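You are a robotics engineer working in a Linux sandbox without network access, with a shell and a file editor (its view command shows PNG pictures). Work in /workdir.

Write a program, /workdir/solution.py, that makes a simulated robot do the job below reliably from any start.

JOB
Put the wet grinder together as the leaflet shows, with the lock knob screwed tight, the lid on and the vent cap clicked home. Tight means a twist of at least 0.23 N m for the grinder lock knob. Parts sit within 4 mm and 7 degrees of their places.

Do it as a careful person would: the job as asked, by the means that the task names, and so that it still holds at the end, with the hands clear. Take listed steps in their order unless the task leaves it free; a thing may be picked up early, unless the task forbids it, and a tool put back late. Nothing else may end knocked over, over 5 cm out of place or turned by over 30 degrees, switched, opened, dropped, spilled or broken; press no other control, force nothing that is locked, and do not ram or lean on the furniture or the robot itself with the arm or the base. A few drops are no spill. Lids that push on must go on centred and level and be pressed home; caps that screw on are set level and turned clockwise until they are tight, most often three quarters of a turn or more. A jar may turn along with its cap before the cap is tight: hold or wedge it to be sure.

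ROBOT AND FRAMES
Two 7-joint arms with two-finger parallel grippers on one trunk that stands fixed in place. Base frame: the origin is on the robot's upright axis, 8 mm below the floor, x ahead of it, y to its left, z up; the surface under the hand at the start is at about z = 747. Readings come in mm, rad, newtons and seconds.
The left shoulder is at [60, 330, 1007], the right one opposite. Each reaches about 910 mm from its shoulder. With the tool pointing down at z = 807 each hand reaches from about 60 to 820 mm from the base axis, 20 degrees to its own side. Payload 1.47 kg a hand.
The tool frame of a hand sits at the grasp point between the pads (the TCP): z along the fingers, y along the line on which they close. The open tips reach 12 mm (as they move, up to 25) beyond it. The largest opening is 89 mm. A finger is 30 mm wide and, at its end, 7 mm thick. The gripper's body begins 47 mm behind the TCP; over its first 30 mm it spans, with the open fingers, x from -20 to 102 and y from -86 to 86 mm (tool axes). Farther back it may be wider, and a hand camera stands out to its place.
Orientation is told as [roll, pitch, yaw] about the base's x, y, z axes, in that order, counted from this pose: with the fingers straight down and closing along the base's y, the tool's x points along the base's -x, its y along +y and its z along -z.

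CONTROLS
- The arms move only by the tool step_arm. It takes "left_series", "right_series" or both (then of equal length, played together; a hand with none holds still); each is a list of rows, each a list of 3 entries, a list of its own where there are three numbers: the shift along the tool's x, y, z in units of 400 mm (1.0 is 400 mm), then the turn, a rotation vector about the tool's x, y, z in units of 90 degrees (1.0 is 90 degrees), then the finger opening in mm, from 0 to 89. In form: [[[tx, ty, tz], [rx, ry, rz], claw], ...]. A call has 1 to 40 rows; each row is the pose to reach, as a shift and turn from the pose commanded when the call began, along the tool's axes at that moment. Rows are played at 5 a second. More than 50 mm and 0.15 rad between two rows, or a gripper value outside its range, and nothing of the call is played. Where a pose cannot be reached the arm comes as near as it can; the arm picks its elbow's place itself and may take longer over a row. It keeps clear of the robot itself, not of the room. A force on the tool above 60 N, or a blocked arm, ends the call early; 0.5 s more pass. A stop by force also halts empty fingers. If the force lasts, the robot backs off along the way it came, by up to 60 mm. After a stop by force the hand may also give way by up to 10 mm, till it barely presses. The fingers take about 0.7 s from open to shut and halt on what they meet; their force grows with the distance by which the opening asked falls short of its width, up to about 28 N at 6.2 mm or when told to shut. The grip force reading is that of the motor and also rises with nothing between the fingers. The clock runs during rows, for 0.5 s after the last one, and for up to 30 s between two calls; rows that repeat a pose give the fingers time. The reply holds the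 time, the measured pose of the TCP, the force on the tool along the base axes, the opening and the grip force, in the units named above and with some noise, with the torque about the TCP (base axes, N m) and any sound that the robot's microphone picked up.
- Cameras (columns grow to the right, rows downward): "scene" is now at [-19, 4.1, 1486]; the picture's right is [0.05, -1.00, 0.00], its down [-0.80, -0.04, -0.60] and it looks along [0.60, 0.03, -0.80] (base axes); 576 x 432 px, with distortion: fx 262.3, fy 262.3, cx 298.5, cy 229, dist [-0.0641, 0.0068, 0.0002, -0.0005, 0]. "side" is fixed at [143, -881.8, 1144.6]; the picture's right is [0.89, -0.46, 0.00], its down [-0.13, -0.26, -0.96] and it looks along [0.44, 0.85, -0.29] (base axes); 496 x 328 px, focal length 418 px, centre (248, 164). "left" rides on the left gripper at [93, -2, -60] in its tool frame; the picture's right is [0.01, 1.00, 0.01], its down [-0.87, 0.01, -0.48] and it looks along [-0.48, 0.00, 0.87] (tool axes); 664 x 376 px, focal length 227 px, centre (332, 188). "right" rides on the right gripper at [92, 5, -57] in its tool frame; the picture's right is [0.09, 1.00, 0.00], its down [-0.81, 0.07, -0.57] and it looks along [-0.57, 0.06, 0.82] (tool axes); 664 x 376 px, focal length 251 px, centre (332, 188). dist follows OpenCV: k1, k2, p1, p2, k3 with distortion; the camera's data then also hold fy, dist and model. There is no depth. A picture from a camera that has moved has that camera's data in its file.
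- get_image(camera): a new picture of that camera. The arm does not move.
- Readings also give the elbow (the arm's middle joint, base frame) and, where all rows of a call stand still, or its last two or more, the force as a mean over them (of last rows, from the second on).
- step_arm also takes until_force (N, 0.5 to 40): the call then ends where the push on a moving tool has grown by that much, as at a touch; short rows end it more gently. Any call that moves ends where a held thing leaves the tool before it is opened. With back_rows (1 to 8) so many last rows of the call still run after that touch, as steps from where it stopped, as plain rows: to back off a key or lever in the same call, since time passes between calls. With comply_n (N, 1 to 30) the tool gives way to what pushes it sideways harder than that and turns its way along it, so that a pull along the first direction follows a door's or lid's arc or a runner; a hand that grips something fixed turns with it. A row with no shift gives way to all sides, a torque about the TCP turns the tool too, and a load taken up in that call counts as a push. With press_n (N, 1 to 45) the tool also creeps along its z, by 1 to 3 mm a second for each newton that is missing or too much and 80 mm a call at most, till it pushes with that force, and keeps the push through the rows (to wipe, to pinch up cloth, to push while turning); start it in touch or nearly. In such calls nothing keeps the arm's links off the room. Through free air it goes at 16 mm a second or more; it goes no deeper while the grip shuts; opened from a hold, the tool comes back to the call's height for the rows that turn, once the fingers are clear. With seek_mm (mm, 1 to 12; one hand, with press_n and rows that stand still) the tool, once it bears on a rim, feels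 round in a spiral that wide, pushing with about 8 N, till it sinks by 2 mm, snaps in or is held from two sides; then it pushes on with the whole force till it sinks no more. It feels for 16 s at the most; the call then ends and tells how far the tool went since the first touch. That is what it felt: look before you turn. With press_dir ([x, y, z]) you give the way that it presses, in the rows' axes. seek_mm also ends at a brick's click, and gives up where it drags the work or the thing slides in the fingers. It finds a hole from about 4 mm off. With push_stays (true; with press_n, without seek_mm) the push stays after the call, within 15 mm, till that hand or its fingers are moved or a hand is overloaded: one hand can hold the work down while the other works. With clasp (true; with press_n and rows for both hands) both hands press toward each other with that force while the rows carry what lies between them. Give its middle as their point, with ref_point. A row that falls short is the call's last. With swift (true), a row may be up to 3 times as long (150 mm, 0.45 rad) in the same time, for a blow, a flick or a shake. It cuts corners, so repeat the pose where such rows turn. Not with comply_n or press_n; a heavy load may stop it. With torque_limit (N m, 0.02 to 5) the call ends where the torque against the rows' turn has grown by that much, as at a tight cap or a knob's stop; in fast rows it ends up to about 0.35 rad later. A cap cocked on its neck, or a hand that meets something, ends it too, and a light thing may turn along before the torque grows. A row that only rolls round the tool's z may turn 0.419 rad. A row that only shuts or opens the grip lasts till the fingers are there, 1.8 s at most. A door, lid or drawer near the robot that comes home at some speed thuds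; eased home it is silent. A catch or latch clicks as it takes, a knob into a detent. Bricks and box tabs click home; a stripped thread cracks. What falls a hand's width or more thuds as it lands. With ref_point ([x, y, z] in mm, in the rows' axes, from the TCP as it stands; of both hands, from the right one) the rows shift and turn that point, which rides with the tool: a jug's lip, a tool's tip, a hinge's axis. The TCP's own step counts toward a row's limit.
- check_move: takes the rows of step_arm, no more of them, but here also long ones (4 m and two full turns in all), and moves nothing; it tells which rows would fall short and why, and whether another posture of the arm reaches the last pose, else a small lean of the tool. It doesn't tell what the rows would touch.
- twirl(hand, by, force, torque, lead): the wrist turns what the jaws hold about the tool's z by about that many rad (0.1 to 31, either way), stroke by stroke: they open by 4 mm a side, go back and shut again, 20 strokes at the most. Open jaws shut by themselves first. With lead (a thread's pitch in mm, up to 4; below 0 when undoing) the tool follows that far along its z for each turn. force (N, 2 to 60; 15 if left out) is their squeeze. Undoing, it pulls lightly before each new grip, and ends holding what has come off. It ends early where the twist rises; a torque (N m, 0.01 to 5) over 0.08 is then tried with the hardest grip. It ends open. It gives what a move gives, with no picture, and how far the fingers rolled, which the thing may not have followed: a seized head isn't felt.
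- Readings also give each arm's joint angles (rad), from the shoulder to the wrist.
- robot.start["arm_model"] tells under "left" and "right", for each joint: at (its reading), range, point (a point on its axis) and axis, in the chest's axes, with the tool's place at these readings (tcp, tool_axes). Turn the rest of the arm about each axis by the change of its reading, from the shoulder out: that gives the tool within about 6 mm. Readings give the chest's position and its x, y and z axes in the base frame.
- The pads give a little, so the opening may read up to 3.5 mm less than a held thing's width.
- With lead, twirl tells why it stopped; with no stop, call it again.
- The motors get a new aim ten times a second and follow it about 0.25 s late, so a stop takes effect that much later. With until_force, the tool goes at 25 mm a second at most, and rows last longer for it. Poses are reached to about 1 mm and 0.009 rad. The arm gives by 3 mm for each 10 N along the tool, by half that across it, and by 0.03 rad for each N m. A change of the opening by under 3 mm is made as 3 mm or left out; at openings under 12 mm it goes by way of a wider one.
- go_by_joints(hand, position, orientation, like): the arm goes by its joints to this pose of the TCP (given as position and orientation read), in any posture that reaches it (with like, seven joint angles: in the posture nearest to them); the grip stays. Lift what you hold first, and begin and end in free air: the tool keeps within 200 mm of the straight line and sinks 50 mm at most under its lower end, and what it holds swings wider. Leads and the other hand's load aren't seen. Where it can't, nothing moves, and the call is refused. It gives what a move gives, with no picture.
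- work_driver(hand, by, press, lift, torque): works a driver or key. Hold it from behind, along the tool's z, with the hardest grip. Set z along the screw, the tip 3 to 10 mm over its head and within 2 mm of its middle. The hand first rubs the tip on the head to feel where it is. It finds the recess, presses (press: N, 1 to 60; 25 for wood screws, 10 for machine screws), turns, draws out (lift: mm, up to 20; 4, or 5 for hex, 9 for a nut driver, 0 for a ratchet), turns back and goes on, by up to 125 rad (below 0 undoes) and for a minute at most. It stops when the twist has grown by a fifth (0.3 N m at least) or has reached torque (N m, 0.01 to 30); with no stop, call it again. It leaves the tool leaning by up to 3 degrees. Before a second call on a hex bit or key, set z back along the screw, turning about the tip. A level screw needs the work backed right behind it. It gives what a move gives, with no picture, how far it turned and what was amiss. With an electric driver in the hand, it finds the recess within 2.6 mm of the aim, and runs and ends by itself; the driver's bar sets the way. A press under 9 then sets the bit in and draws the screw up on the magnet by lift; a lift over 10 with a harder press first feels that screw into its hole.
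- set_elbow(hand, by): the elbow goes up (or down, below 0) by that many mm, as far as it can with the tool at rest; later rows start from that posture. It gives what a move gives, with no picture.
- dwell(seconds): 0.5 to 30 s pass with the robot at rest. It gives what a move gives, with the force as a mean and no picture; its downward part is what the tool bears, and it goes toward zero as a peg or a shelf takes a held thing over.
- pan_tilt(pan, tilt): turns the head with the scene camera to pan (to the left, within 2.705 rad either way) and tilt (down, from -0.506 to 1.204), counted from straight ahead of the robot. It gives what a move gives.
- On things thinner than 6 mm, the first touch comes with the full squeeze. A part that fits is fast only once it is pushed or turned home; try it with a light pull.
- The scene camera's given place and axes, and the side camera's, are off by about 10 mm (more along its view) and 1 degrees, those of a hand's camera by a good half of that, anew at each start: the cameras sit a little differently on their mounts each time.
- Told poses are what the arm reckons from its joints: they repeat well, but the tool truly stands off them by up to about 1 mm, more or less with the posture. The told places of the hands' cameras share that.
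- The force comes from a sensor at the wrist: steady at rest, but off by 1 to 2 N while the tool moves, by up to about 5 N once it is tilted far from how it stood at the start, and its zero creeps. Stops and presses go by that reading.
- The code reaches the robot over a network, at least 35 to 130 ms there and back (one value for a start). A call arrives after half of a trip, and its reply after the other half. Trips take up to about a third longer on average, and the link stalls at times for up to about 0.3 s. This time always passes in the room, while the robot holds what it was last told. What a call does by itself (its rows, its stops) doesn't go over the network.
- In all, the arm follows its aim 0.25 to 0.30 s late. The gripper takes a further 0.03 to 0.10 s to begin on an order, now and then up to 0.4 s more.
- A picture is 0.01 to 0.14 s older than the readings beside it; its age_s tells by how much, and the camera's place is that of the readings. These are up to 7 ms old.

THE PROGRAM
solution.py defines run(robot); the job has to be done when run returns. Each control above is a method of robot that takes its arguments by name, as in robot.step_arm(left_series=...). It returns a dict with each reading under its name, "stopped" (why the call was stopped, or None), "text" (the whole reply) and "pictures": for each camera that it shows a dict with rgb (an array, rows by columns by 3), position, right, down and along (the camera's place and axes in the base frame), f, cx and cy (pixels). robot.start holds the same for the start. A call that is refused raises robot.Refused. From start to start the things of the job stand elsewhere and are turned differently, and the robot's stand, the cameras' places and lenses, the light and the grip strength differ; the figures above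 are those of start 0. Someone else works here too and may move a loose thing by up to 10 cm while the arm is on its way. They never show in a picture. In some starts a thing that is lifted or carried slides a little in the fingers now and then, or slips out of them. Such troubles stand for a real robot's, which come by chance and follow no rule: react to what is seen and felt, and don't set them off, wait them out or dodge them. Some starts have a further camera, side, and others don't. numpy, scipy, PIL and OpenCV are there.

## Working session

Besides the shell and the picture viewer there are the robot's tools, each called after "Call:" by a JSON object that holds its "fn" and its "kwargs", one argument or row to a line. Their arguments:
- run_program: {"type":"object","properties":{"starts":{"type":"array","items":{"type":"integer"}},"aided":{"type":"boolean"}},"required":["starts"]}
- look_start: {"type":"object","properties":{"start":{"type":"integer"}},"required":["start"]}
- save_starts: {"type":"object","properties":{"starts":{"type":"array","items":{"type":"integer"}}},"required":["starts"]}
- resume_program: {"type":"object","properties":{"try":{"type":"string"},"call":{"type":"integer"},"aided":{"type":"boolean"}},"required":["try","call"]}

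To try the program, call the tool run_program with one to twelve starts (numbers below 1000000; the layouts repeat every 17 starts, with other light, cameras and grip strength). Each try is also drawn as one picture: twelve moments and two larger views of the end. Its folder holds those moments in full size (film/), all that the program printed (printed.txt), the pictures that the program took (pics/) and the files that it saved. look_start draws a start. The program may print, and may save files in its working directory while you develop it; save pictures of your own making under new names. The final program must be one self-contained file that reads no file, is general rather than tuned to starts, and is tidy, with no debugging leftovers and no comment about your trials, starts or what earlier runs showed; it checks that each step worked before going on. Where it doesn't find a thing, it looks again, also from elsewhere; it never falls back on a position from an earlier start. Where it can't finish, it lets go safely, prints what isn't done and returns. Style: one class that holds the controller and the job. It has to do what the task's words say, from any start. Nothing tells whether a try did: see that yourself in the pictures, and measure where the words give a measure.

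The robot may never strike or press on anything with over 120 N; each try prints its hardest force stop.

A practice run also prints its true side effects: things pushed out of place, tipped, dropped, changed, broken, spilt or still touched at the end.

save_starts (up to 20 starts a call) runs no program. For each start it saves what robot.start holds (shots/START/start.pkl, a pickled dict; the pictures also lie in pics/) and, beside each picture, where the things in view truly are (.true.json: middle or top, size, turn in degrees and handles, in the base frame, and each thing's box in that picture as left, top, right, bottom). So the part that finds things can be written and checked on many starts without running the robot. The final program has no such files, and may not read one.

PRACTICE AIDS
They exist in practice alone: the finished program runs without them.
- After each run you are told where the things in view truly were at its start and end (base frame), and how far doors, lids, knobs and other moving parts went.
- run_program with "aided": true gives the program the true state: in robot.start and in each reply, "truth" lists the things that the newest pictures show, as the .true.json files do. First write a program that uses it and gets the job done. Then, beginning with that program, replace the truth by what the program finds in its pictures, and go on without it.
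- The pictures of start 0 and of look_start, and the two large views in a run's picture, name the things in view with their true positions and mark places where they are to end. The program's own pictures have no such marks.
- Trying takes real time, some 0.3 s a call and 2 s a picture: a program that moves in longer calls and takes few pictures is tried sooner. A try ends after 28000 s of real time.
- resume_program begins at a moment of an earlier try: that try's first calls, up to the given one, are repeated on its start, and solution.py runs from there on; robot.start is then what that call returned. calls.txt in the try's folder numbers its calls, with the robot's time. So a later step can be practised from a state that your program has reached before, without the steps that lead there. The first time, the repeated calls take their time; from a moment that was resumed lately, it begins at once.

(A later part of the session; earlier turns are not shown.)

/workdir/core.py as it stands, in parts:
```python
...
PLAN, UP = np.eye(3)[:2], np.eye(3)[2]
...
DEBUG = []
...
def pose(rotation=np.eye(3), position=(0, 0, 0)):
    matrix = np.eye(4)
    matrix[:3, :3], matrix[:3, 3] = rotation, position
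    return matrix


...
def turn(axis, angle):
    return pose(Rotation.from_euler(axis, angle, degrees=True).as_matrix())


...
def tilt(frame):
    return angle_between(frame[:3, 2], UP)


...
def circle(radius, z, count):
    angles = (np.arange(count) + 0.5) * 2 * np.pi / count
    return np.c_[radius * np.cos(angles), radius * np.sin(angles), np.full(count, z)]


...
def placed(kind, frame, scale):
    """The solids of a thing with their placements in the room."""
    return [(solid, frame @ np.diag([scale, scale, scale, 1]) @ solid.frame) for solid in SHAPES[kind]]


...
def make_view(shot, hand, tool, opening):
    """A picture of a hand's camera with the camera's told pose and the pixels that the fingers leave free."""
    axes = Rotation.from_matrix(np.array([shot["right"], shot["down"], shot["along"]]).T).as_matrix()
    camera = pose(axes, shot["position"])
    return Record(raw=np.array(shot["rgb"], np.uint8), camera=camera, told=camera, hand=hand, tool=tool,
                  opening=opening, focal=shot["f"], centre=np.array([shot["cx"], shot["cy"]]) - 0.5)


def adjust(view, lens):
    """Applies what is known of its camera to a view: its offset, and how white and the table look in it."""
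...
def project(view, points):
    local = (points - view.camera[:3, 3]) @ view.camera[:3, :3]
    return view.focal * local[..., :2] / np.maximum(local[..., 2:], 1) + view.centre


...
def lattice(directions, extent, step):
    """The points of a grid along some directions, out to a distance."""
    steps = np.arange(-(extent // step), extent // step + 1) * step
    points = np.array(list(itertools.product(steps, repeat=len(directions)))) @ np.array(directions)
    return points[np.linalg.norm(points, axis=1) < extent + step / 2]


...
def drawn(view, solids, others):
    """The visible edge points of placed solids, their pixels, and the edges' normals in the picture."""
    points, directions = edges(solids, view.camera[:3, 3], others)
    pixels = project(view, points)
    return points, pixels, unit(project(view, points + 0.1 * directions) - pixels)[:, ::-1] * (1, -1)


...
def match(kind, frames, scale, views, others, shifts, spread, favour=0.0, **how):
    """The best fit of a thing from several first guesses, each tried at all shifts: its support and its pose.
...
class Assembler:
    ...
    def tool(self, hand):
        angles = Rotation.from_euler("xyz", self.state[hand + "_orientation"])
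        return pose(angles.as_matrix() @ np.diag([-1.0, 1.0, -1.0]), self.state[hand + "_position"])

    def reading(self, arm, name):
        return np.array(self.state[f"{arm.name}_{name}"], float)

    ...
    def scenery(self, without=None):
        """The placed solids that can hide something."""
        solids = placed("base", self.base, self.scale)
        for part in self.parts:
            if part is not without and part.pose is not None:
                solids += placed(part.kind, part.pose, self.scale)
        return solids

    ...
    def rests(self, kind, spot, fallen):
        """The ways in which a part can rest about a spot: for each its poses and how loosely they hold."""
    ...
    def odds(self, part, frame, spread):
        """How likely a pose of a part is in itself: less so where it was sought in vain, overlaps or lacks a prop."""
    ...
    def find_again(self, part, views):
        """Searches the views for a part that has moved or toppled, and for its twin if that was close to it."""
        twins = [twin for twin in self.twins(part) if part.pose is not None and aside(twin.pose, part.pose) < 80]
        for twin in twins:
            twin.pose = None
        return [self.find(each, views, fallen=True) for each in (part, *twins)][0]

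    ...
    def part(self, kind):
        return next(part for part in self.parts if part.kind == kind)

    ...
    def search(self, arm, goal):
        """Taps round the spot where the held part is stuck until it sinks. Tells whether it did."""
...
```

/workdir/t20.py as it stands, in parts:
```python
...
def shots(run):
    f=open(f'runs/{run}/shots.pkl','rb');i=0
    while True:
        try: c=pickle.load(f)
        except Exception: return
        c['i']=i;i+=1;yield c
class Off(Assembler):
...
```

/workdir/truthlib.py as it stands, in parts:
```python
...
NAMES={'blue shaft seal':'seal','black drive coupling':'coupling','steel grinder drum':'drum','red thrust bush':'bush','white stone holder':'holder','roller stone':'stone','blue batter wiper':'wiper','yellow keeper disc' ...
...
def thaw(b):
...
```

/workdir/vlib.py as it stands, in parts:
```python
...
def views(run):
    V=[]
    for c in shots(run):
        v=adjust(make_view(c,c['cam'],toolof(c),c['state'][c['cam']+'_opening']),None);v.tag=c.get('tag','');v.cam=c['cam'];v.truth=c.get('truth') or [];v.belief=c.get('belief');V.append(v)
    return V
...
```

```bash
cd /workdir && sed -n 79,190p src/d_sight.py; sed -n 248,271p src/d_sight.py
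```

```text
    def rests(self, kind, spot, fallen):
        """The ways in which a part can rest about a spot: for each its poses and how loosely they hold."""
        radius, _, height = np.array(KINDS[kind].half) * self.scale
        board, step = self.base[2, 3], -TABLE * self.scale
        local = apply(inverse(self.base), spot)[0, :2] - BOARD[:2, 3] * self.scale
        beyond = abs(local) - BOARD_HALF * self.scale
        outward = self.base[:3, beyond.argmax()] * np.sign(local[beyond.argmax()])
        spins = [turn("z", angle) for angle in range(0, KINDS[kind].period, 10)]
        grounds = [board] * bool(beyond.max() < 12) + [board - step] * bool(beyond.max() > min(radius, height) - 12)
        found = [([shift(*spot[:2], ground + height) @ spin for spin in spins], LEVEL) for ground in grounds]
        if -10 < beyond.max() < radius + 12:
            frames = []
            for span in np.linspace(max(radius, 1.4 * step), max(2 * radius, 1.5 * step), 7):
                slope = np.arcsin(step / span)
                out = (span - radius) * np.cos(slope) + height * np.sin(slope) - beyond.max()
                middle = (*(spot + out * outward)[:2], board - step + radius * np.sin(slope) + height * np.cos(slope))
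                astride = pose(Rotation.from_rotvec(np.cross(UP, outward) * slope).as_matrix(), middle)
                frames += [astride @ spin for spin in spins if abs(out) < 12]
            found += [(frames, TILTED)] * bool(frames)
        for ground, (axis, angle) in itertools.product(grounds, TOPPLED.get(kind, ()) if fallen else ()):
            stance = turn(axis, angle)
            lowest = min(apply(placement, solid.corners @ PLAN + z * UP)[:, 2].min()
                         for solid, placement in placed(kind, stance, self.scale) for z in (solid.low, solid.high))
            frames = [shift(*spot[:2], ground - lowest) @ turn("z", yaw) @ stance for yaw in range(0, 360, 10)]
            found += [(frames, TILTED if abs(angle) > 55 else LEANING)] + [(frames, LEVEL)] * (abs(angle) == 90)
        return found

    def spots(self, part, views, fallen):
        """The likeliest places of a part by its colour, size and rim, each with its worth."""
        half = np.array(KINDS[part.kind].half) * self.scale
        radius = 25.5 * self.scale if part.kind == "lid" else half[0]
        solids, merit, found = self.solids(without=part), 0, []
        for height in {half[2], half.min() if fallen else half[2]}:
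            points = map_points(self.base[2, 3] + 1.8 * height)
            points[..., 2] += TABLE * (gaps(map_points(self.level(-5)), solids[BOARD_ONLY]) > 0)
            vacant = gaps(points - 5 * UP, solids[THINGS]) > 0
            colour = colour_map(part.kind, views, points) * vacant
            contrast = ring_mean(colour, 0, radius + 1) - 1.3 * ring_mean(colour, radius + 4, 1.5 * radius + 8)
            if part.kind in RIMMED:
                contrast = 0.4 * contrast + 0.7 * rim_map(part.kind, views, points, radius) * vacant
            merit = np.maximum(merit, contrast)
        if part.home is not None:
            merit *= np.interp(np.linalg.norm(points[..., :2] - part.home[:2], axis=2), (115, 220), (1, 0.25))
        least = max(0.35 * merit.max(), 0.03)
        while merit.max() >= least and len(found) < 7:
            found.append((points.reshape(-1, 3)[merit.argmax()], merit.max()))
            merit[np.linalg.norm(points - found[-1][0], axis=2) < 12 + radius / 2] = 0
        return found

    def odds(self, part, frame, spread):
        """How likely a pose of a part is in itself: less so where it was sought in vain, overlaps or lacks a prop."""
        things, fallen = self.solids(without=part)[THINGS], toppled(part.kind, frame)
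        doubts = sum(distance(frame, decoy) < 10 for decoy in part.decoys)
        doubts += sum(aside(frame, twin.pose) < (25 if fallen else 15) for twin in self.twins(part))
        doubts += gaps(frame[:3, 3], things) < (-2 if fallen else min(0.8 * KINDS[part.kind].half[1], 8))
        if fallen and spread is TILTED:
            doubts += 0.35 * (gaps(apply(frame, 0.8 * self.skin(part.kind)) - 6 * UP, things).min() > 0)
        return 0.6 ** doubts * (1 if spread is LEVEL else np.interp(tilt(frame), (3, 6), (0.8, 0.98)))

    def find(self, part, views, fallen=False):
        """Searches the views for a part, wherever it lies. Tells whether it was found."""
        radius, others, fits = KINDS[part.kind].half[0] * self.scale, self.scenery(without=part), []
        shifts = lattice(PLAN, min(6 + 0.4 * radius, 18), 1.5)
        for spot, worth in self.spots(part, views, fallen):
            showing = [view for view in views if sample(view.free, project(view, spot[None]))[0] > 0.5]
            near = sorted(showing, key=lambda view: np.linalg.norm(view.camera[:3, 3] - spot))[:5]
            for frames, spread in self.rests(part.kind, spot, fallen) if near else ():
                score, frame = match(part.kind, frames, self.scale, near, others, shifts, spread)
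                DEBUG.append((part.kind, worth, score, frame))
                if score > part.plain and all(distance(frame, twin.pose) > 10 for twin in self.twins(part)):
                    fits.append((score * self.odds(part, frame, spread), worth, frame))
        if fits:
            place = max(fits, key=lambda fit: fit[0] * fit[1] ** 1.5)[2]
            part.pose = max((fit for fit in fits if distance(fit[2], place) <= radius * (1 + fallen) / 2), key=first)[2]
            part.pose = righted(part.kind, part.pose)
        return bool(fits)

    def find_again(self, part, views):
        """Searches the views for a part that has moved or toppled, and for its twin if that was close to it."""
        twins = [twin for twin in self.twins(part) if part.pose is not None and aside(twin.pose, part.pose) < 80]
        for twin in twins:
            twin.pose = None
        return [self.find(each, views, fallen=True) for each in (part, *twins)][0]

    def inspect(self, part):
        """Settles how a part lies by close looks from three sides."""
        arm, spot = self.arms[HANDS[int(part.pose[1, 3] < 0)]], part.pose[:3, 3]
        views = self.looks(arm, (spot, 160, -60, 10), (spot, 160, 0, -10), (spot, 160, 60, 10))
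        if views:
            self.find_again(part, views)

    def sight(self, part, view, least=PLAIN):
        """Fits the pose of a part that is at rest to a view from close by. Tells whether it shows there.

        The pose is left as it is where one view can't settle it: from low down, and for a small, toppled part.
        """
        spins = [angle for angle in range(-15, 16, 3) if abs(angle) < KINDS[part.kind].period]
        leans, spread = [0], LEVEL if tilt(part.pose) < 0.8 else (5, 5, 0.1, 0.5, 0.5, 8, 0)
        vague = part.kind in ("wiper", "spring", "knob") and toppled(part.kind, part.pose)
        if vague:
            least = 0.6 * PLAIN
        elif part.kind == "wiper":
            leans, spread, least = [-8, -4, 0, 4, 8], LEANING, part.plain
        frames = [about(part.pose[:3, 3], spin) @ part.pose @ turn("x", lean) for spin in spins for lean in leans]
        score, frame = match(part.kind, frames, self.scale, [view], self.scenery(without=part),
                             lattice(PLAN, 8, 1), spread)
        self.trace("sight", part.kind, score, frame)
        if score > least and angle_between((view.camera - frame)[:3, 3], UP) < 58 and not vague:
            part.pose = righted(part.kind, frame)
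        return score > least

    def sight_held(self, arm, view):
    def locate(self, part):
        """Finds out where a part is now: at its seat, near where it was last, or anywhere."""
        busy = max(self.arms.values(), key=lambda arm: distance(arm.aim, arm.rest))
        seat, views, seen = self.seat(part), [], False
        for swing in (0, 60 * busy.side) if part.pose is not None and aside(part.pose, seat) < 20 else ():
            views += self.looks(busy, ((2 * seat + part.pose)[:3, 3] / 3, 190, swing, 30))
            if views:
                self.sight_base(views, 6)
                seen = self.sight_seated(part, self.seat(part), views)
            if seen and self.seated(part):
                return
        if part.home is None and part.pose is not None:
            part.home = np.r_[part.pose[:2, 3], self.level(20)]
        if not seen and part.pose is not None and len(part.decoys) < 2:
            arm = self.arms[HANDS[int(part.home[1] < 0)]]
            views = self.looks(arm, (part.home, 300, -30, 5), (part.home, 300, 30, 25), (part.home, 340, 0, -10))
            seen = views and self.find_again(part, views)
        if not seen:
            views = [view for arm in self.arms.values() for view in self.tour(arm)]
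            self.sight_base(views, 30)
            if not self.find_again(part, views):
                part.pose = None
                raise Setback(f"the {part.kind} is not to be seen")
```

```bash
cd /workdir && cat t63.py t64.py; sed -n 1,200p dev.py | grep -n -E "state|shots" ; grep -n -A12 '"knob"' src/a_geometry.py | head -60; grep -n "TOPPLED\|LEANING\|TILTED =\|LEVEL =" src/a_geometry.py src/b_vision.py
```

```text
# colour vs rim maps at the true places, over surveys.  t63.py prefixes
from t20 import *
import core
def survey(run):
    C=[]
    for c in shots(run):
        if c['tag'] not in('survey',) and len(C)>=12: break
        C.append(c)
        if len(C)==12: break
    cache=f'runs/{run}/survey2.pkl'
    A=Off(R);A.state.update(C[0]['state'])
    def mk(c):
        A.state.update(c['state']);arm=A.arms[c['cam']]
        return adjust(make_view(c,arm.name,A.tool(arm.name),float(A.reading(arm,'opening'))),arm.lens)
    if not os.path.exists(cache):
        it=iter(C);A.picture=lambda arm:mk(next(it));A.swing=A.travel=A.viewpoint=A.grip=lambda *a:None;A.find=lambda *a,**k:None
        A.survey();open(cache,'wb').write(pickle.dumps((A.base,A.scale,[],A.arms)));del A.find
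    A.base,A.scale,A.parts,A.arms=thaw(open(cache,'rb').read())
    T={(t['name'],round(t['centre'][1]/15) if NAMES.get(t['name']) in SLOTS else 0):t for c in C for t in c['truth'] or [] if 'centre' in t}
    return A,[mk(c) for c in C],list(T.values())
import os
if __name__=='__main__':
  for run in runs(sys.argv[1:]):
    A,V,T=survey(run);o=[]
    for k in ('collar','keeper','bush','lid','seal','knob','spring','vent','coupling'):
        t=next(t for t in T if NAMES.get(t['name'])==k);A.parts=[]
        for q in SEARCH_ORDER[:SEARCH_ORDER.index(k)]:
            for u in T:
                if NAMES.get(u['name'])==q: A.parts.append(Part(q,0,true_pose(u,A.base,A.scale)[1]))
        half=np.array(KINDS[k].half)*A.scale;r=25.5*A.scale if k=='lid' else half[0];S=A.solids()
        p=map_points(A.base[2,3]+1.8*half[2]);p[...,2]+=TABLE*(gaps(map_points(A.level(-5)),S[BOARD_ONLY])>0)
        free=gaps(p-5*UP,S[THINGS])>0;col=colour_map(k,V,p)*free
        con=ring_mean(col,0,r+1)-1.3*ring_mean(col,r+4,1.5*r+8);rim=rim_map(k,V,p,r)*free
        d=np.linalg.norm(p[...,:2]-t['centre'][:2],axis=2)
        o.append(f"{k[:3]} {con[d<8].max()*100:.0f}/{con[d>r+12].max()*100:.0f} {rim[d<8].max()*100:.0f}/{rim[d>r+12].max()*100:.0f}")
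    print(run[9:],' | '.join(o),flush=True)
# all finds over surveys.  t64.py prefixes
from t63 import *
for run in runs(sys.argv[1:]):
    try: A,V,T=survey(run)
    except Exception as e: print(run,'skip',repr(e)[:40]);continue
    o=[]
    for k in SEARCH_ORDER:
        core.DEBUG.clear();p=Part(k,0);A.parts.append(p);A.find(p,V,fallen=k=='knob')
        TT=[t for t in T if NAMES.get(t['name'])==k]
        if p.pose is None: o.append(k+' NONE');continue
        t=min(TT,key=lambda t:np.linalg.norm(t['centre']-p.pose[:3,3]));e=p.pose[:3,3]-t['centre']
        good=max([s*w**1.5 for _,w,s,f in core.DEBUG if np.linalg.norm(f[:3,3]-t['centre'])<12]+[0])
        bad=max([s*w**1.5 for _,w,s,f in core.DEBUG if min(np.linalg.norm(f[:3,3]-u['centre']) for u in TT)>25]+[1e-3])
        if abs(e).max()>4 or good<2.5*bad or (k not in SLOTS and abs(tilt(p.pose)-t['tilt'])>12):
            o.append(f"{k} {e.round().astype(int).tolist()} t{tilt(p.pose):.0f}/{t['tilt']} x{good/bad:.1f}")
            if k=='knob' and t['tilt']>20: o.append(str([(round(float(s),2),round(tilt(f))) for _,w,s,f in core.DEBUG if np.linalg.norm(f[:3,3]-t['centre'])<20]))
    print(run,' | '.join(o),flush=True)
9:        super().__init__(robot); s.log=open('log.txt','w',buffering=1); s.n=0; s.shotfile=open('shots.pkl','wb'); s.nshot=0; s.tag='survey'; s.t0=time.time()
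11:        if 'arm_model' not in s.state: s.state['arm_model']=pickle.load(open('/workdir/shots/0/start.pkl','rb'))['arm_model']
21:            c['state']={k:v for k,v in s.state.items() if k not in('pictures','text','truth','arm_model')}; c['truth']=r.get('truth'); c['belief']=s.belief()
48:        T=[t for t in s.state.get('truth') or [] if NAMES.get(t['name'])==kind]
61:    def save(s): open(f'state{s.n}.pkl','wb').write(s.belief())
68:        s.tag=kind;s.fails=0;s.save();print('==',s.n,kind,'sim',s.state['time_s'],'real',round(time.time()-s.t0),'calls',round(getattr(s,'tc',0)),file=s.log)
72:        s.base,s.scale,s.parts,s.arms=thaw(open(f'/workdir/runs/{run}/state{n}.pkl','rb').read());s.n=n
97:    "knob": Kind((16.9, 16.9, 12.2), 217.3, 247, (230.2,), 28, (-8,), 11, sway=0, period=45),
98-    "lid": Kind((91.0, 91.0, 21.6), 185.0, 262, (222.0, 190.0), 32, (9,), 2.5, sway=4, push=10),
99-    "vent": Kind((23.5, 23.5, 7.5), 137.2, 160, (141.5,), 15, (-3,), 3, sway=3, blur=4),
100-}
101-
102-# How parts can topple, as turns about their own axes.
103-TOPPLED = {"holder": [("x", 90), ("y", 90)], "stone": [("y", -90), ("y", 57)], "spring": [("x", 90)],
104:           "knob": [("x", 48), ("x", 90)],
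105-           "wiper": [("x", side * angle) for side in (1, -1) for angle in (7, 18, 28, 38, 50, 72, 90, 105)]}
106-
107-# Holds for a part that has toppled or is hemmed in: width, side, lean, and where the fingers' foremost corner is.
108-SIDE_HOLDS = {
109-    "wiper": [(54.5, 90 * side, lean, (2.75, 4 * side, z)) for side in (1, -1)
110-              for lean, z in ((0, 14), (16, 19), (32, 25), (45, 27), (55, 29), (90, 48))],
111-    "spring": [(17, 0, 45, (7, 0, 8)), (17, 0, 57, (7, 0, 10)), (17, 0, 90, (7, 0, 15))],
112-}
113-
114-# Holds for a part that lies on one of its faces: width, side, and the middle's x and z.
115-FLAT_HOLDS = {"wiper": [(width, side + flip, x, z) for flip in (0, 180)
116-                        for width, side, x, z in ((62, 0, -4, 0), (57.5, 90, 1.25, 0), (47.5, 0, 31, 3.75))]}
--
120:         "keeper", "spring", "collar", "knob", "vent", "lid")
121-SLOTS = {"stone": (90, -90), "wiper": (0, 180)}
122:FASTENINGS = {"knob": 1, "vent": 3}
123-SEARCH_ORDER = ("drum", "wiper", "wiper", "keeper", "bush", "seal", "lid", "holder", "stone", "stone",
124:                "coupling", "vent", "knob", "collar", "spring")
125-RIMMED = ("seal", "bush", "keeper", "collar", "lid", "vent")
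126-
127-# How far a fit may move a part: shifts, turns and scale.
128-LEVEL, LEANING, TILTED = (5, 5, 0, 0, 0, 8, 0), (5, 5, 0, 1, 0, 8, 0), (5, 5, 1.5, 5, 5, 8, 0)
129-DEBUG = []
130-
131-
132-def first(items):
133-    return items[0]
134-
135-
136-def pose(rotation=np.eye(3), position=(0, 0, 0)):
src/a_geometry.py:103:TOPPLED = {"holder": [("x", 90), ("y", 90)], "stone": [("y", -90), ("y", 57)], "spring": [("x", 90)],
src/a_geometry.py:128:LEVEL, LEANING, TILTED = (5, 5, 0, 0, 0, 8, 0), (5, 5, 0, 1, 0, 8, 0), (5, 5, 1.5, 5, 5, 8, 0)
```

```bash
cd /workdir && cat > t65.py <<'EOF'
# replay the finds of a kind from three views.  t65.py run kind lastshots...
from t20 import *
import core
run,kind=sys.argv[1:3];want=[int(a) for a in sys.argv[3:]]
C=[]
for k,c in enumerate(shots(run)):
    C.append(c if any(w-2<=k<=w for w in want) else None)
    if k>=max(want):break
for w in want:
    A=Off(R);A.base,A.scale,A.parts,A.arms=thaw(C[w]['belief'])
    V=[]
    for c in C[w-2:w+1]:
        A.state.update(c['state']);arm=A.arms[c['cam']]
        V.append(adjust(make_view(c,arm.name,A.tool(arm.name),float(A.reading(arm,'opening'))),arm.lens))
    t=next(t for t in C[w]['truth'] if NAMES.get(t['name'])==kind)
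    p=A.part(kind);core.DEBUG.clear();A.find_again(p,V)
    print(w,'true',np.round(t['centre'],1),t['tilt'],'got',round(tilt(p.pose)),(p.pose[:3,3]-t['centre']).round(1))
    for _,wo,s,f in core.DEBUG: print('   ',round(wo,2),round(s,3),(f[:3,3]-t['centre']).round(1),round(tilt(f)))
    ims=[]
    for c,v in zip(C[w-2:w+1],V):
        u=project(v,np.array(t['centre'])[None])[0].astype(int);im=np.pad(c['rgb'],((60,60),(60,60),(0,0)))
        ims.append(cv2.resize(im[u[1]:u[1]+120,u[0]:u[0]+120],None,fx=3,fy=3,interpolation=cv2.INTER_CUBIC))
    cv2.imwrite(f'v/k{w}.png',np.hstack(ims)[...,::-1])
EOF
time python t65.py 048_start52 knob 65 75 85
```

```text
65 true [ 530. -484.  756.] 49 got 0 [ 0.8 -0.1 -3.7]
    0.47 0.16 [ 0.8 -0.1 -3.7] 0
    0.47 0.157 [-1.3 -0.8 -1.3] 49
    0.47 0.106 [-1.9  1.1  3. ] 95
    0.47 0.078 [2.9 2.7 1. ] 90
    0.34 0.152 [-169.   162.1   -3.7] 0
    0.34 0.097 [-169.3  159.6   -1.3] 47
    0.34 0.253 [-166.8  152.8    1. ] 90
    0.34 0.157 [-172.9  160.5    1. ] 90
    0.26 0.084 [-258.   128.    -3.7] 0
    0.26 0.09 [-250.3  130.7   -1.3] 48
    0.26 0.034 [-262.9  126.3    1.1] 90
    0.26 0.036 [-263.   126.2    1. ] 90
    0.25 0.072 [ 100.3 -110.2   -3.7] 0
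    0.25 0.092 [  88.9 -115.8   -1.3] 48
    0.25 0.083 [ 111.  -110.7    0.7] 89
    0.25 0.083 [ 110.6 -110.5    1. ] 90
    0.21 0.043 [-116.3  298.7   -3.7] 0
    0.21 0.081 [-110.1  310.1   -1.3] 49
    0.21 0.053 [-123.4  302.5    0.9] 87
    0.21 0.049 [-123.3  303.7    1. ] 90
75 true [ 522. -490.  756.] 49 got 0 [ 1.1 -1.8 -3.7]
    0.52 0.194 [ 1.1 -1.8 -3.7] 0
    0.52 0.191 [-0.4 -0.8 -1.3] 48
    0.52 0.11 [-0.1  0.8  2.5] 95
    0.52 0.081 [-0.5 -0.3  1. ] 90
85 true [ 520. -489.  755.] 50 got 0 [ 0.5 -0.7 -2.7]
    0.5 0.18 [ 0.5 -0.7 -2.7] 0
    0.5 0.169 [-1.1  0.  -0.3] 49
    0.5 0.089 [-1.6 -3.   2.7] 90
    0.5 0.078 [-1.7 -2.9  2. ] 90
real	0m5.300s
user	0m5.260s
sys	0m0.124s
```

```bash
cd /workdir && python -c "
import cv2,numpy as np
cv2.imwrite('v/kk.png',np.vstack([cv2.imread(f'v/k{w}.png') for w in (65,75)]))"; grep -n -B2 -A14 "def match" src/b_vision.py | head -70; grep -n '"knob"' src/a_geometry.py src/b_vision.py; sed -n 4,24p src/d_sight.py; sed -n 261,275p src/c_arm.py
```

```text
319-
320-
321:def match(kind, frames, scale, views, others, shifts, spread, favour=0.0, **how):
322-    """The best fit of a thing from several first guesses, each tried at all shifts: its support and its pose.
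323-
324-    Favour is the extra weight of small shifts.
325-    """
326-    guesses, weights = [], 1 + favour / (1 + (shifts ** 2).sum(1) / 9)
327-    for frame in frames:
328-        scores = weights * support(kind, frame, scale, views, others, shifts)
329-        guesses.append((scores.max(), shift(*shifts[scores.argmax()]) @ frame))
330-    fits = [refine(kind, frame, scale, views, others, spread, **how)[0] for _, frame in sorted(guesses, key=first)[-2:]]
331-    return max(((support(kind, fit, scale, views, others)[0], fit) for fit in fits), key=first)
332-
333-
334-def round_board(margin):
335-    """Points round the board's edge, in the grinder's frame."""
src/a_geometry.py:97:    "knob": Kind((16.9, 16.9, 12.2), 217.3, 247, (230.2,), 28, (-8,), 11, sway=0, period=45),
src/a_geometry.py:104:           "knob": [("x", 48), ("x", 90)],
src/a_geometry.py:120:         "keeper", "spring", "collar", "knob", "vent", "lid")
src/a_geometry.py:122:FASTENINGS = {"knob": 1, "vent": 3}
src/a_geometry.py:124:                "coupling", "vent", "knob", "collar", "spring")
src/b_vision.py:65:    "knob": [extrusion(ring(15.8, 8, 0.9), -3, 9.3), tube(8.5, -12.2, -2)],
src/b_vision.py:75:    **dict.fromkeys(("coupling", "knob"), ((0, 0, -1.4), (0.15, 0.13, 0.75))),
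    def picture(self, arm):
        """A view from a hand's camera, taken at rest."""
        self.call("dwell", seconds=0.5)
        shot = self.call("get_image", camera=arm.name)["pictures"][arm.name]
        view = make_view(shot, arm.name, self.tool(arm.name), float(self.reading(arm, "opening")))
        return adjust(view, arm.lens)

    def looks(self, arm, *wishes):
        """Views from those of some viewpoints that the hand can get to."""
        views = []
        for wish in wishes:
            try:
                self.travel(arm, self.viewpoint(arm, *wish))
            except Setback as setback:
                print(f"A view is left out: {setback}.")
                continue
            if not arm.held and arm.claw < WIDE_OPEN:
                self.grip(arm, WIDE_OPEN)
            views.append(self.picture(arm))
        return views

    def viewpoint(self, arm, target, reach, swing, slant):
        """A free tool pose that shows a target from about so far, so far round and so far from above."""
        bearing = np.degrees(np.arctan2(*(target - arm.points[0])[1::-1]))
        tools, costs = [], []
        for farther, around, flatter in itertools.product((0, 40, 90, 150), range(-90, 91, 15), range(-20, 31, 10)):
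            frame = attitude(bearing + swing + around, 22 + slant + flatter)
            offset = apply(frame, LENS + (reach + farther) * apply(turn("y", -22), UP)[0])[0]
            tools.append(shift(*target - offset) @ frame)
            costs.append(farther / 30 + abs(around) / 20 + abs(flatter) / 8)
        tools, solids = np.array(tools), self.solids()
        costs = costs + self.strain(arm, tools, solids) / 2
        for k in np.argsort(costs)[:np.isfinite(costs).sum()]:
            if self.clearance(tools[k], WIDE_OPEN, solids, self.load(arm))[0] > 25:
                return tools[k]
        raise Setback(f"the {arm.name} hand has no place to look from")
```

View /workdir/v/kk.png

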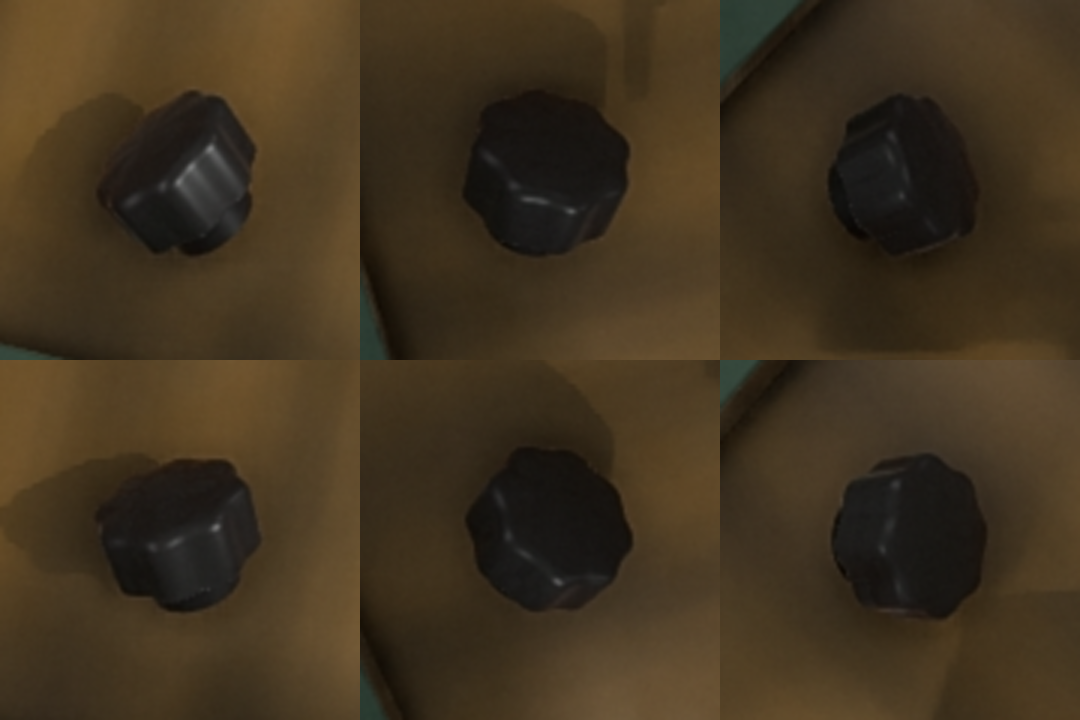

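```bash
cd /workdir; sed -n 1,72p src/b_vision.py; sed -n 225,320p src/b_vision.py; grep -n -A14 "def true_pose" *.py | head -24
```

```text
def ring(radius, lobes=0, depth=0.0):
    """A round outline, anticlockwise, with lobes if it has any."""
    count = 6 * lobes or 4 * int(2.5 * np.sqrt(radius))
    angles = np.arange(count) * 2 * np.pi / count
    return (radius + depth * np.cos(lobes * angles))[:, None] * np.c_[np.cos(angles), np.sin(angles)]


def mirrored(*upper):
    """An outline from its upper half, given from right to left."""
    return np.array([*upper, *[(x, -y) for x, y in upper[::-1]]], float)


def quartered(*quarter):
    """An outline from its first quarter."""
    return mirrored(*quarter, *[(-x, y) for x, y in quarter[::-1]])


def extrusion(outer, low, high, hole=None, frame=np.eye(4), sharp=True):
    """A solid that is an outline drawn out along z. Only a sharp one has edges to be seen."""
    loops = [outer] if hole is None else [outer, hole[::-1]]
    corners = np.vstack(loops)
    before, after = (np.vstack([np.roll(loop, k, 0) for loop in loops]) - corners for k in (1, -1))
    spacing = 1.5 + np.ptp(outer, axis=0).max() / 50
    counts = np.maximum(1, np.round(np.linalg.norm(after, axis=1) / spacing)).astype(int)
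    shares = np.concatenate([(np.arange(count) + 0.5) / count for count in counts])
    sides = np.repeat(np.arange(len(corners)), counts)
    return Record(corners=corners, before=before, after=after, low=low, high=high, frame=frame, sharp=sharp,
                  rim=corners[sides] + shares[:, None] * after[sides], along=unit(after[sides]),
                  heights=np.arange(low + spacing / 2, high, spacing),
                  size=np.hypot(np.linalg.norm(outer, axis=1).max(), (high - low) / 2))


def tube(radius, low, high, bore=0.0, **more):
    return extrusion(ring(radius), low, high, ring(bore) if bore else None, **more)


AXLE = turn("y", 90)
BOARD, BOARD_HALF = shift(-80.2, -37.5), np.array([196.5, 375.5])
SHAPES = {
    "fingers": [extrusion(quartered(half), low, high, frame=shift(y=side * (WIDE_OPEN / 2 + y)), sharp=high == 0)
                for half, y, low, high in (((15, 3.5), 4.3, -38, 0), ((11, 4), 11.8, -45, -12)) for side in (1, -1)],
    "base": [extrusion(quartered((94, 120), (69, 145.5)), 0, DECK - 0.5, frame=shift(y=-46.9), sharp=False),
             extrusion(quartered((79, 42)), DECK, TOWER_TOP, frame=shift(y=SOCKET_Y), sharp=False),
             tube(56.5, DECK - 2, DECK + 0.8), tube(20.7, TOWER_TOP - 1, SOCKET_TOP, 16.2, frame=shift(y=SOCKET_Y)),
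             tube(7.5, DECK, ROUND_TOP), extrusion(quartered((3.75, 6.6)), ROUND_TOP - 1, FLATS_TOP),
             tube(3.6, FLATS_TOP - 1, SHAFT_TOP)],
    "seal": [tube(16.9, -5.65, 5.65, 8.4)],
    "coupling": [extrusion(ring(24.5, 12, 1.0), -8.5, 8.5, ring(8.4))],
    "drum": [tube(90, 46.8, 47.2, 86.2), tube(88.4, -46.1, 47, 86.4), tube(10.7, -46.1, 23.8, 7.7),
             tube(87, -46.1, -27, 7.9, sharp=False)],
    "bush": [tube(20.7, -5.65, 5.65, 12.6)],
    "holder": [extrusion(quartered((17.5, 10.4), (24.5, 10.4), (24.5, 4.8), (27.7, 4.8), (27.7, 13.1), (9.3, 13.1),
                                   (9.3, 27.7), (3, 27.7), (3, 24), (6.7, 24), (6.7, 17.3)),
                         -27.3, 27.3, quartered((6.8, 4)))],
    "stone": [tube(30.8, -24.5, 11.3, frame=AXLE), tube(28.5, -27, 13.8, frame=AXLE),
              tube(3.75, 13, 24, frame=AXLE), tube(9, 23, 26.8, frame=AXLE)],
    "wiper": [extrusion(mirrored((30, 5.65), (25.3, 5.65), (25.3, 2.1), (13, 2.1)), -20, 27.5),
              extrusion(mirrored((14, 5.65), (-24.5, 5.65)), 15.5, 30.5),
              extrusion(mirrored((14, 2.35), (-27.5, 2.35)), -31.5, 16)],
    "keeper": [tube(27.2, -5.2, 5.2, 4.6)],
    "spring": [tube(8, -9.8, 9.5, 5.9)],
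    "collar": [tube(13.1, -5.2, 5.2, 4.6)],
    "knob": [extrusion(ring(15.8, 8, 0.9), -3, 9.3), tube(8.5, -12.2, -2)],
    "lid": [tube(25.5, 1, 21.6, 22.5), tube(91, -14, -12, 90.9)],
    "vent": [tube(23.5, -7.5, 7.5)],
}
SHAPES["bench"] = [*SHAPES["base"], extrusion(quartered(BOARD_HALF), -0.5, 0, frame=BOARD)]
SHAPES["grinder"] = [*SHAPES["base"], tube(90, RIM_TOP - 0.2, RIM_TOP + 0.2, 86.2)]

# The middle and the spread of each thing's redness, blueness and brightness.
    total = sum(sample(cues(view, kind).colour, at) for view, at in zip(views, pixels))
    return total / (0.2 + sum(sample(view.free, at) for view, at in zip(views, pixels)))


def ring_mean(cells, inner, outer, weight=np.ones_like):
    """The mean of a map over a ring round each cell, weighted by a function of twice the bearing."""
    steps = np.arange(-(outer // CELL), outer // CELL + 1) * CELL
    radii, bearings = np.hypot(steps, steps[:, None]), np.arctan2(steps[:, None], steps)
    kernel = (radii >= inner) & (radii <= outer)
    return cv2.filter2D(cells, -1, kernel * weight(2 * bearings) / kernel.sum())


def rim_map(kind, views, points, radius):
    """How well the views show a level, round rim about each point, even against a ground of its own colour."""
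    grain, count = 0, 1.0
    for view in views:
        cue, at = cues(view, kind), project(view, points)
        dy, dx = np.gradient(sample(cue.channels, at), axis=(0, 1))
        slope = ((dx + 1j * dy) ** 2).sum(2)
        grain += sample(cue.weight, at) * slope / (abs(slope) + 0.025 ** 2)
        count += sample(view.free, at)
    band = radius - CELL, radius + CELL
    return (ring_mean(grain.real, *band, np.cos) + ring_mean(grain.imag, *band, np.sin)) / count


def map_points(height):
    """The cells of a level map of the work place."""
    x, y = np.meshgrid(np.arange(200, 950, CELL), np.arange(-720, 720, CELL))
    return np.dstack([x, y, np.full(x.shape, height)])


def drawn(view, solids, others):
    """The visible edge points of placed solids, their pixels, and the edges' normals in the picture."""
    points, directions = edges(solids, view.camera[:3, 3], others)
    pixels = project(view, points)
    return points, pixels, unit(project(view, points + 0.1 * directions) - pixels)[:, ::-1] * (1, -1)


def support(kind, frame, scale, views, others, shifts=np.zeros((1, 3))):
    """How well the views show a thing's edges, for each shift of its pose."""
    total, count = np.zeros(len(shifts)), np.full(len(shifts), 12.0)
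    for view in views:
        points, _, normals = drawn(view, placed(kind, frame, scale), others)
        if len(points):
            pixels, (u, v) = project(view, points + shifts[:, None]), normals.T
            total += (sample(cues(view, kind).grain, pixels) * np.c_[u * u - v * v, 2 * u * v]).sum((1, 2))
            count += sample(view.free, pixels).sum(1)
    return total / count


def nearest_edges(view, kind, pixels, normals, reach):
    """How far along its normal the best edge lies from each pixel, and how much it counts."""
    cue, steps = cues(view, kind), np.arange(-reach - 1, reach + 1.1, 0.25)
    track = pixels[:, None] + steps[:, None] * normals[:, None]
    across = normals[:, None, ::-1] * (1, -1)
    profile = sum(sample(cue.channels, track + k * across, cv2.INTER_CUBIC) for k in (-1, 0, 1)) / 3
    slope = np.linalg.norm(profile[:, 4:] - profile[:, :-4], axis=2) / (sample(cue.level, pixels)[:, None] + 1e-3)
    left, middle, right, steps = slope[:, :-4], slope[:, 2:-2], slope[:, 4:], steps[4:-4]
    peak = (middle >= slope[:, 1:-3]) & (middle > slope[:, 3:-1])
    merit = peak * middle * sample(cue.weight, track[:, 4:-4])
    rows, best = np.arange(len(pixels)), (merit / (1 + (steps / reach) ** 2)).argmax(1)
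    between = 0.25 * (right - left) / np.maximum(2 * middle - left - right, 1e-6)
    power = merit[rows, best] ** 2
    return steps[best] + np.clip(between[rows, best], -0.2, 0.2), power / (power + 0.06 ** 2)


def refine(kind, frame, scale, views, others, spread, axes=None, reaches=(3, 2, 1.5, 1.5)):
    """Fits a thing's pose and scale to the edges in the views.

    Spread tells how far it may shift along the axes, turn about them and grow. The axes default to its own heading.
    """
    prior, first_scale, stiffness = frame, scale, np.diag(np.maximum(spread, 1e-5) ** -2.0)
    axes = turn("z", heading(frame))[:3, :3] if axes is None else axes
    for reach in reaches:
        rows, offsets, weights = [], [], []
        for view in views:
            points, pixels, normals = drawn(view, placed(kind, frame, scale), others)
            offset, weight = nearest_edges(view, kind, pixels, normals, reach)
            depth = np.maximum((points - view.camera[:3, 3]) @ view.camera[:3, 2], 1)
            slopes = np.c_[normals * view.focal, -((pixels - view.centre) * normals).sum(1)] / depth[:, None]
            slopes, levers = slopes @ view.camera[:3, :3].T, points - frame[:3, 3]
            rows.append(np.c_[slopes @ axes, np.radians(np.cross(levers, slopes)) @ axes, (slopes * levers).sum(1)])
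            offsets.append(offset)
            weights.append(weight * 200 / (weight.sum() + 30))
        rows, offsets, weights = np.vstack(rows), np.concatenate(offsets), np.concatenate(weights)
        twist = Rotation.from_matrix(frame[:3, :3] @ prior[:3, :3].T).as_rotvec(degrees=True)
        apart = np.r_[(frame[:3, 3] - prior[:3, 3]) @ axes, twist @ axes, scale / first_scale - 1]
        step = np.zeros(7)
        for tolerance in (reach, reach / 2, reach / 3, reach / 3):
            weighted = rows.T * weights / (1 + ((offsets - rows @ step) / tolerance) ** 2)
            step = np.linalg.solve(weighted @ rows + stiffness, weighted @ offsets - stiffness @ apart)
        pivot = pose(axes, frame[:3, 3])
        frame, scale = pivot @ motion(step) @ inverse(pivot) @ frame, scale * (1 + step[6])
    return frame, scale


truthlib.py:14:def true_pose(t,base,s):
truthlib.py-15-    k=NAMES[t['name']]
truthlib.py-16-    P=shift(*t['centre'])@turn('z',t['yaw']+{'stone':90,'wiper':180}.get(k,0))
truthlib.py-17-    if k not in('stone','wiper') and t['tilt']>2:
truthlib.py-18-        q=(inverse(base)@P)[:2,3]/s+(80.2,37.5);e=abs(q)-(196.5,374.5);i=np.argmax(e)
truthlib.py-19-        out=base[:3,i]*np.sign(q[i])
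truthlib.py-20-        P[:3,:3]=Rotation.from_rotvec(np.cross(UP,out)*np.radians(t['tilt'])).as_matrix()@P[:3,:3]
truthlib.py-21-    return k,P
truthlib.py-22-def desc(T):
truthlib.py-23-    z=T[:3,2];return f"{T[:3,3].round(1)} az {np.degrees(np.arctan2(T[0,1],-T[1,1])):.0f} lean {np.degrees(np.arcsin(T[2,0])):.0f} roll {np.degrees(np.arcsin(T[2,1])):.0f}"
truthlib.py-24-def thaw(b):
truthlib.py-25-    base,scale,parts,arms=pickle.loads(b)
truthlib.py-26-    for p in parts:
truthlib.py-27-        p.__dict__.setdefault('pulls',[])
truthlib.py-28-        if not hasattr(p,'fastenings'): p.fastenings=0 if p.fast else FASTENINGS[p.kind]
```

```bash
cd /workdir && cat > t66.py <<'EOF'
# knob posture margins over the close triples
from t20 import *
import core,re,glob,os
def collect():
    D=[]
    for d in sorted(glob.glob('runs/04[678]_start*')):
        run=d[5:];L=[l for l in open(d+'/log.txt') if re.search(r'^## \d+ p\d+ +find',l) and 'knob' in l]
        want=[];ups=0
        for l in L:
            w=int(re.search(r' p(\d+)',l).group(1));tl=int(re.findall(r'tilt (\d+)',l)[-1])
            if w==11: continue
            if tl<10:
                ups+=1
                if ups>1: continue
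            want.append(w)
        if not want: continue
        C={}
        for k,c in enumerate(shots(run)):
            if any(w-2<=k<=w for w in want): C[k]=c
            if k>=max(want): break
        for w in want:
            t=[t for t in C[w]['truth'] or [] if NAMES.get(t['name'])=='knob']
            if t and np.linalg.norm(np.array(C[w]['position'])-t[0]['centre'])<260: D.append((run,w,[C[k] for k in (w-2,w-1,w)],t[0]))
    pickle.dump(D,open('knobs.pkl','wb'));return D
def load():
    D=pickle.load(open('knobs.pkl','rb')) if os.path.exists('knobs.pkl') else collect();out=[]
    for run,w,C,t in D:
        A=Off(R);A.base,A.scale,A.parts,A.arms=thaw(C[-1]['belief']);V=[]
        for c in C:
            A.state.update(c['state']);arm=A.arms[c['cam']]
            V.append(adjust(make_view(c,arm.name,A.tool(arm.name),float(A.reading(arm,'opening'))),arm.lens))
        out.append((run,w,A,V,t))
    return out
def scores(A,V,t,spins=(0,)):
    p=A.part('knob');others=A.scenery(without=p);best={}
    for frames,spread in A.rests('knob',np.array(t['centre'])+(2,-2,0),True):
        if tilt(frames[0])>40: frames=[f@turn('z',s) for f in frames for s in spins]
        s,f=match('knob',frames,A.scale,V,others,lattice(PLAN,7,1.5),spread)
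        k=0 if tilt(f)<30 else 48 if tilt(f)<70 else 90
        s*=A.odds(p,f,spread)
        if s>best.get(k,(0,))[0]: best[k]=s,f
    return best
if __name__=='__main__':
    D=load();print(len(D));ims=[]
    for run,w,A,V,t in D:
        a=scores(A,V,t);b=scores(A,V,t,(0,15,30))
        print(run,w,t['tilt'],{k:round(v[0],2) for k,v in a.items()},{k:round(v[0],2) for k,v in b.items()},flush=True)
        if run=='048_start52':
            f=b[0 if t['tilt']<30 else 48 if t['tilt']<70 else 90][1];row=[]
            for v,c in zip(V,[x for x in pickle.load(open('knobs.pkl','rb')) if x[:2]==(run,w)][0][2]):
                u=project(v,np.array(t['centre'])[None])[0].astype(int);im=np.pad(c['rgb'],((40,40),(40,40),(0,0)))
                im=cv2.resize(im[u[1]:u[1]+80,u[0]:u[0]+80],None,fx=4,fy=4,interpolation=cv2.INTER_CUBIC);im=(255*(im/255)**0.6).astype(np.uint8)
                for q in drawn(v,placed('knob',f,A.scale),[])[1]: cv2.circle(im,tuple(((q-u+40.5)*4).astype(int).tolist()),1,(0,255,0),-1)
                row.append(im)
            ims.append(np.hstack(row))
    cv2.imwrite('v/kk.png',np.vstack(ims)[...,::-1])
EOF
time python t66.py 2>&1 | sed 's/np.float64//g'
```

```text
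38
046_start119 14 50 {0: (0.19), 48: (0.25), 90: (0.1)} {0: (0.19), 48: (0.27), 90: (0.1)}
046_start119 23 90 {0: (0.18), 48: (0.14), 90: (0.19)} {0: (0.18), 48: (0.18), 90: (0.22)}
046_start503 14 0 {0: (0.44), 48: (0.23), 90: (0.12)} {0: (0.44), 48: (0.26), 90: (0.15)}
046_start503 23 90 {0: (0.18), 48: (0.16), 90: (0.22)} {0: (0.18), 48: (0.18), 90: (0.23)}
046_start507 14 0 {0: (0.26), 48: (0.14), 90: (0.1)} {0: (0.26), 48: (0.16), 90: (0.11)}
046_start507 23 90 {0: (0.15), 48: (0.13), 90: (0.14)} {0: (0.15), 48: (0.14), 90: (0.17)}
046_start52 14 47 {0: (0.16), 48: (0.22), 90: (0.08)} {0: (0.16), 48: (0.22), 90: (0.08)}
046_start52 23 49 {0: (0.2), 48: (0.26), 90: (0.1)} {0: (0.2), 48: (0.31), 90: (0.1)}
047_start119 14 50 {0: (0.16), 48: (0.24), 90: (0.1)} {0: (0.16), 48: (0.26), 90: (0.1)}
047_start119 19 0 {0: (0.44), 48: (0.19), 90: (0.12)} {0: (0.44), 48: (0.24), 90: (0.15)}
047_start119 28 49 {0: (0.23), 48: (0.34), 90: (0.1)} {0: (0.23), 48: (0.33), 90: (0.1)}
047_start119 63 90 {0: (0.17), 48: (0.13), 90: (0.19)} {0: (0.17), 48: (0.17), 90: (0.21)}
047_start119 69 90 {0: (0.18), 48: (0.13), 90: (0.2)} {0: (0.18), 48: (0.18), 90: (0.23)}
047_start119 75 90 {0: (0.18), 48: (0.13), 90: (0.2)} {0: (0.18), 48: (0.18), 90: (0.22)}
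047_start507 14 0 {0: (0.32), 48: (0.15), 90: (0.1)} {0: (0.32), 48: (0.18), 90: (0.12)}
047_start52 14 47 {0: (0.16), 48: (0.23), 90: (0.09)} {0: (0.16), 48: (0.23), 90: (0.08)}
047_start52 58 90 {0: (0.19), 48: (0.17), 90: (0.22)} {0: (0.19), 48: (0.2), 90: (0.22)}
047_start543 14 0 {0: (0.39), 48: (0.19), 90: (0.11)} {0: (0.39), 48: (0.21), 90: (0.14)}
047_start543 50 49 {0: (0.23), 48: (0.28), 90: (0.09)} {0: (0.23), 48: (0.3), 90: (0.1)}
047_start543 64 49 {0: (0.23), 48: (0.28), 90: (0.09)} {0: (0.23), 48: (0.3), 90: (0.09)}
047_start543 87 90 {0: (0.15), 48: (0.13), 90: (0.2)} {0: (0.15), 48: (0.15), 90: (0.2)}
048_start114 74 0 {0: (0.38), 48: (0.19), 90: (0.11)} {0: (0.38), 48: (0.21), 90: (0.12)}
048_start117 62 0 {0: (0.38), 48: (0.22), 90: (0.11)} {0: (0.38), 48: (0.22), 90: (0.13)}
048_start119 65 50 {0: (0.19), 48: (0.25), 90: (0.09)} {0: (0.19), 48: (0.26), 90: (0.09)}
048_start119 70 0 {0: (0.43), 48: (0.2), 90: (0.13)} {0: (0.43), 48: (0.22), 90: (0.13)}
048_start503 62 0 {0: (0.45), 48: (0.24), 90: (0.14)} {0: (0.45), 48: (0.26), 90: (0.16)}
048_start506 62 0 {0: (0.43), 48: (0.24), 90: (0.13)} {0: (0.43), 48: (0.24), 90: (0.15)}
048_start507 65 0 {0: (0.27), 48: (0.14), 90: (0.1)} {0: (0.27), 48: (0.17), 90: (0.1)}
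048_start52 65 49 {0: (0.16), 48: (0.16), 90: (0.08)} {0: (0.16), 48: (0.19), 90: (0.09)}
048_start52 75 49 {0: (0.19), 48: (0.19), 90: (0.09)} {0: (0.19), 48: (0.23), 90: (0.1)}
048_start52 85 50 {0: (0.18), 48: (0.17), 90: (0.08)} {0: (0.18), 48: (0.22), 90: (0.09)}
048_start52 93 90 {0: (0.19), 48: (0.15), 90: (0.23)} {0: (0.19), 48: (0.17), 90: (0.24)}
048_start52 98 0 {0: (0.39), 48: (0.21), 90: (0.1)} {0: (0.39), 48: (0.21), 90: (0.11)}
048_start521 60 0 {0: (0.37), 48: (0.18), 90: (0.13)} {0: (0.37), 48: (0.2), 90: (0.12)}
048_start533 61 0 {0: (0.42), 48: (0.2), 90: (0.11)} {0: (0.42), 48: (0.22), 90: (0.12)}
048_start543 69 0 {0: (0.41), 48: (0.19), 90: (0.11)} {0: (0.41), 48: (0.22), 90: (0.14)}
048_start544 60 10 {0: (0.3), 48: (0.16), 90: (0.11)} {0: (0.3), 48: (0.18), 90: (0.13)}
048_start557 65 0 {0: (0.4), 48: (0.23), 90: (0.11)} {0: (0.4), 48: (0.22), 90: (0.14)}
real	1m37.554s
user	1m34.768s
sys	0m1.706s
```

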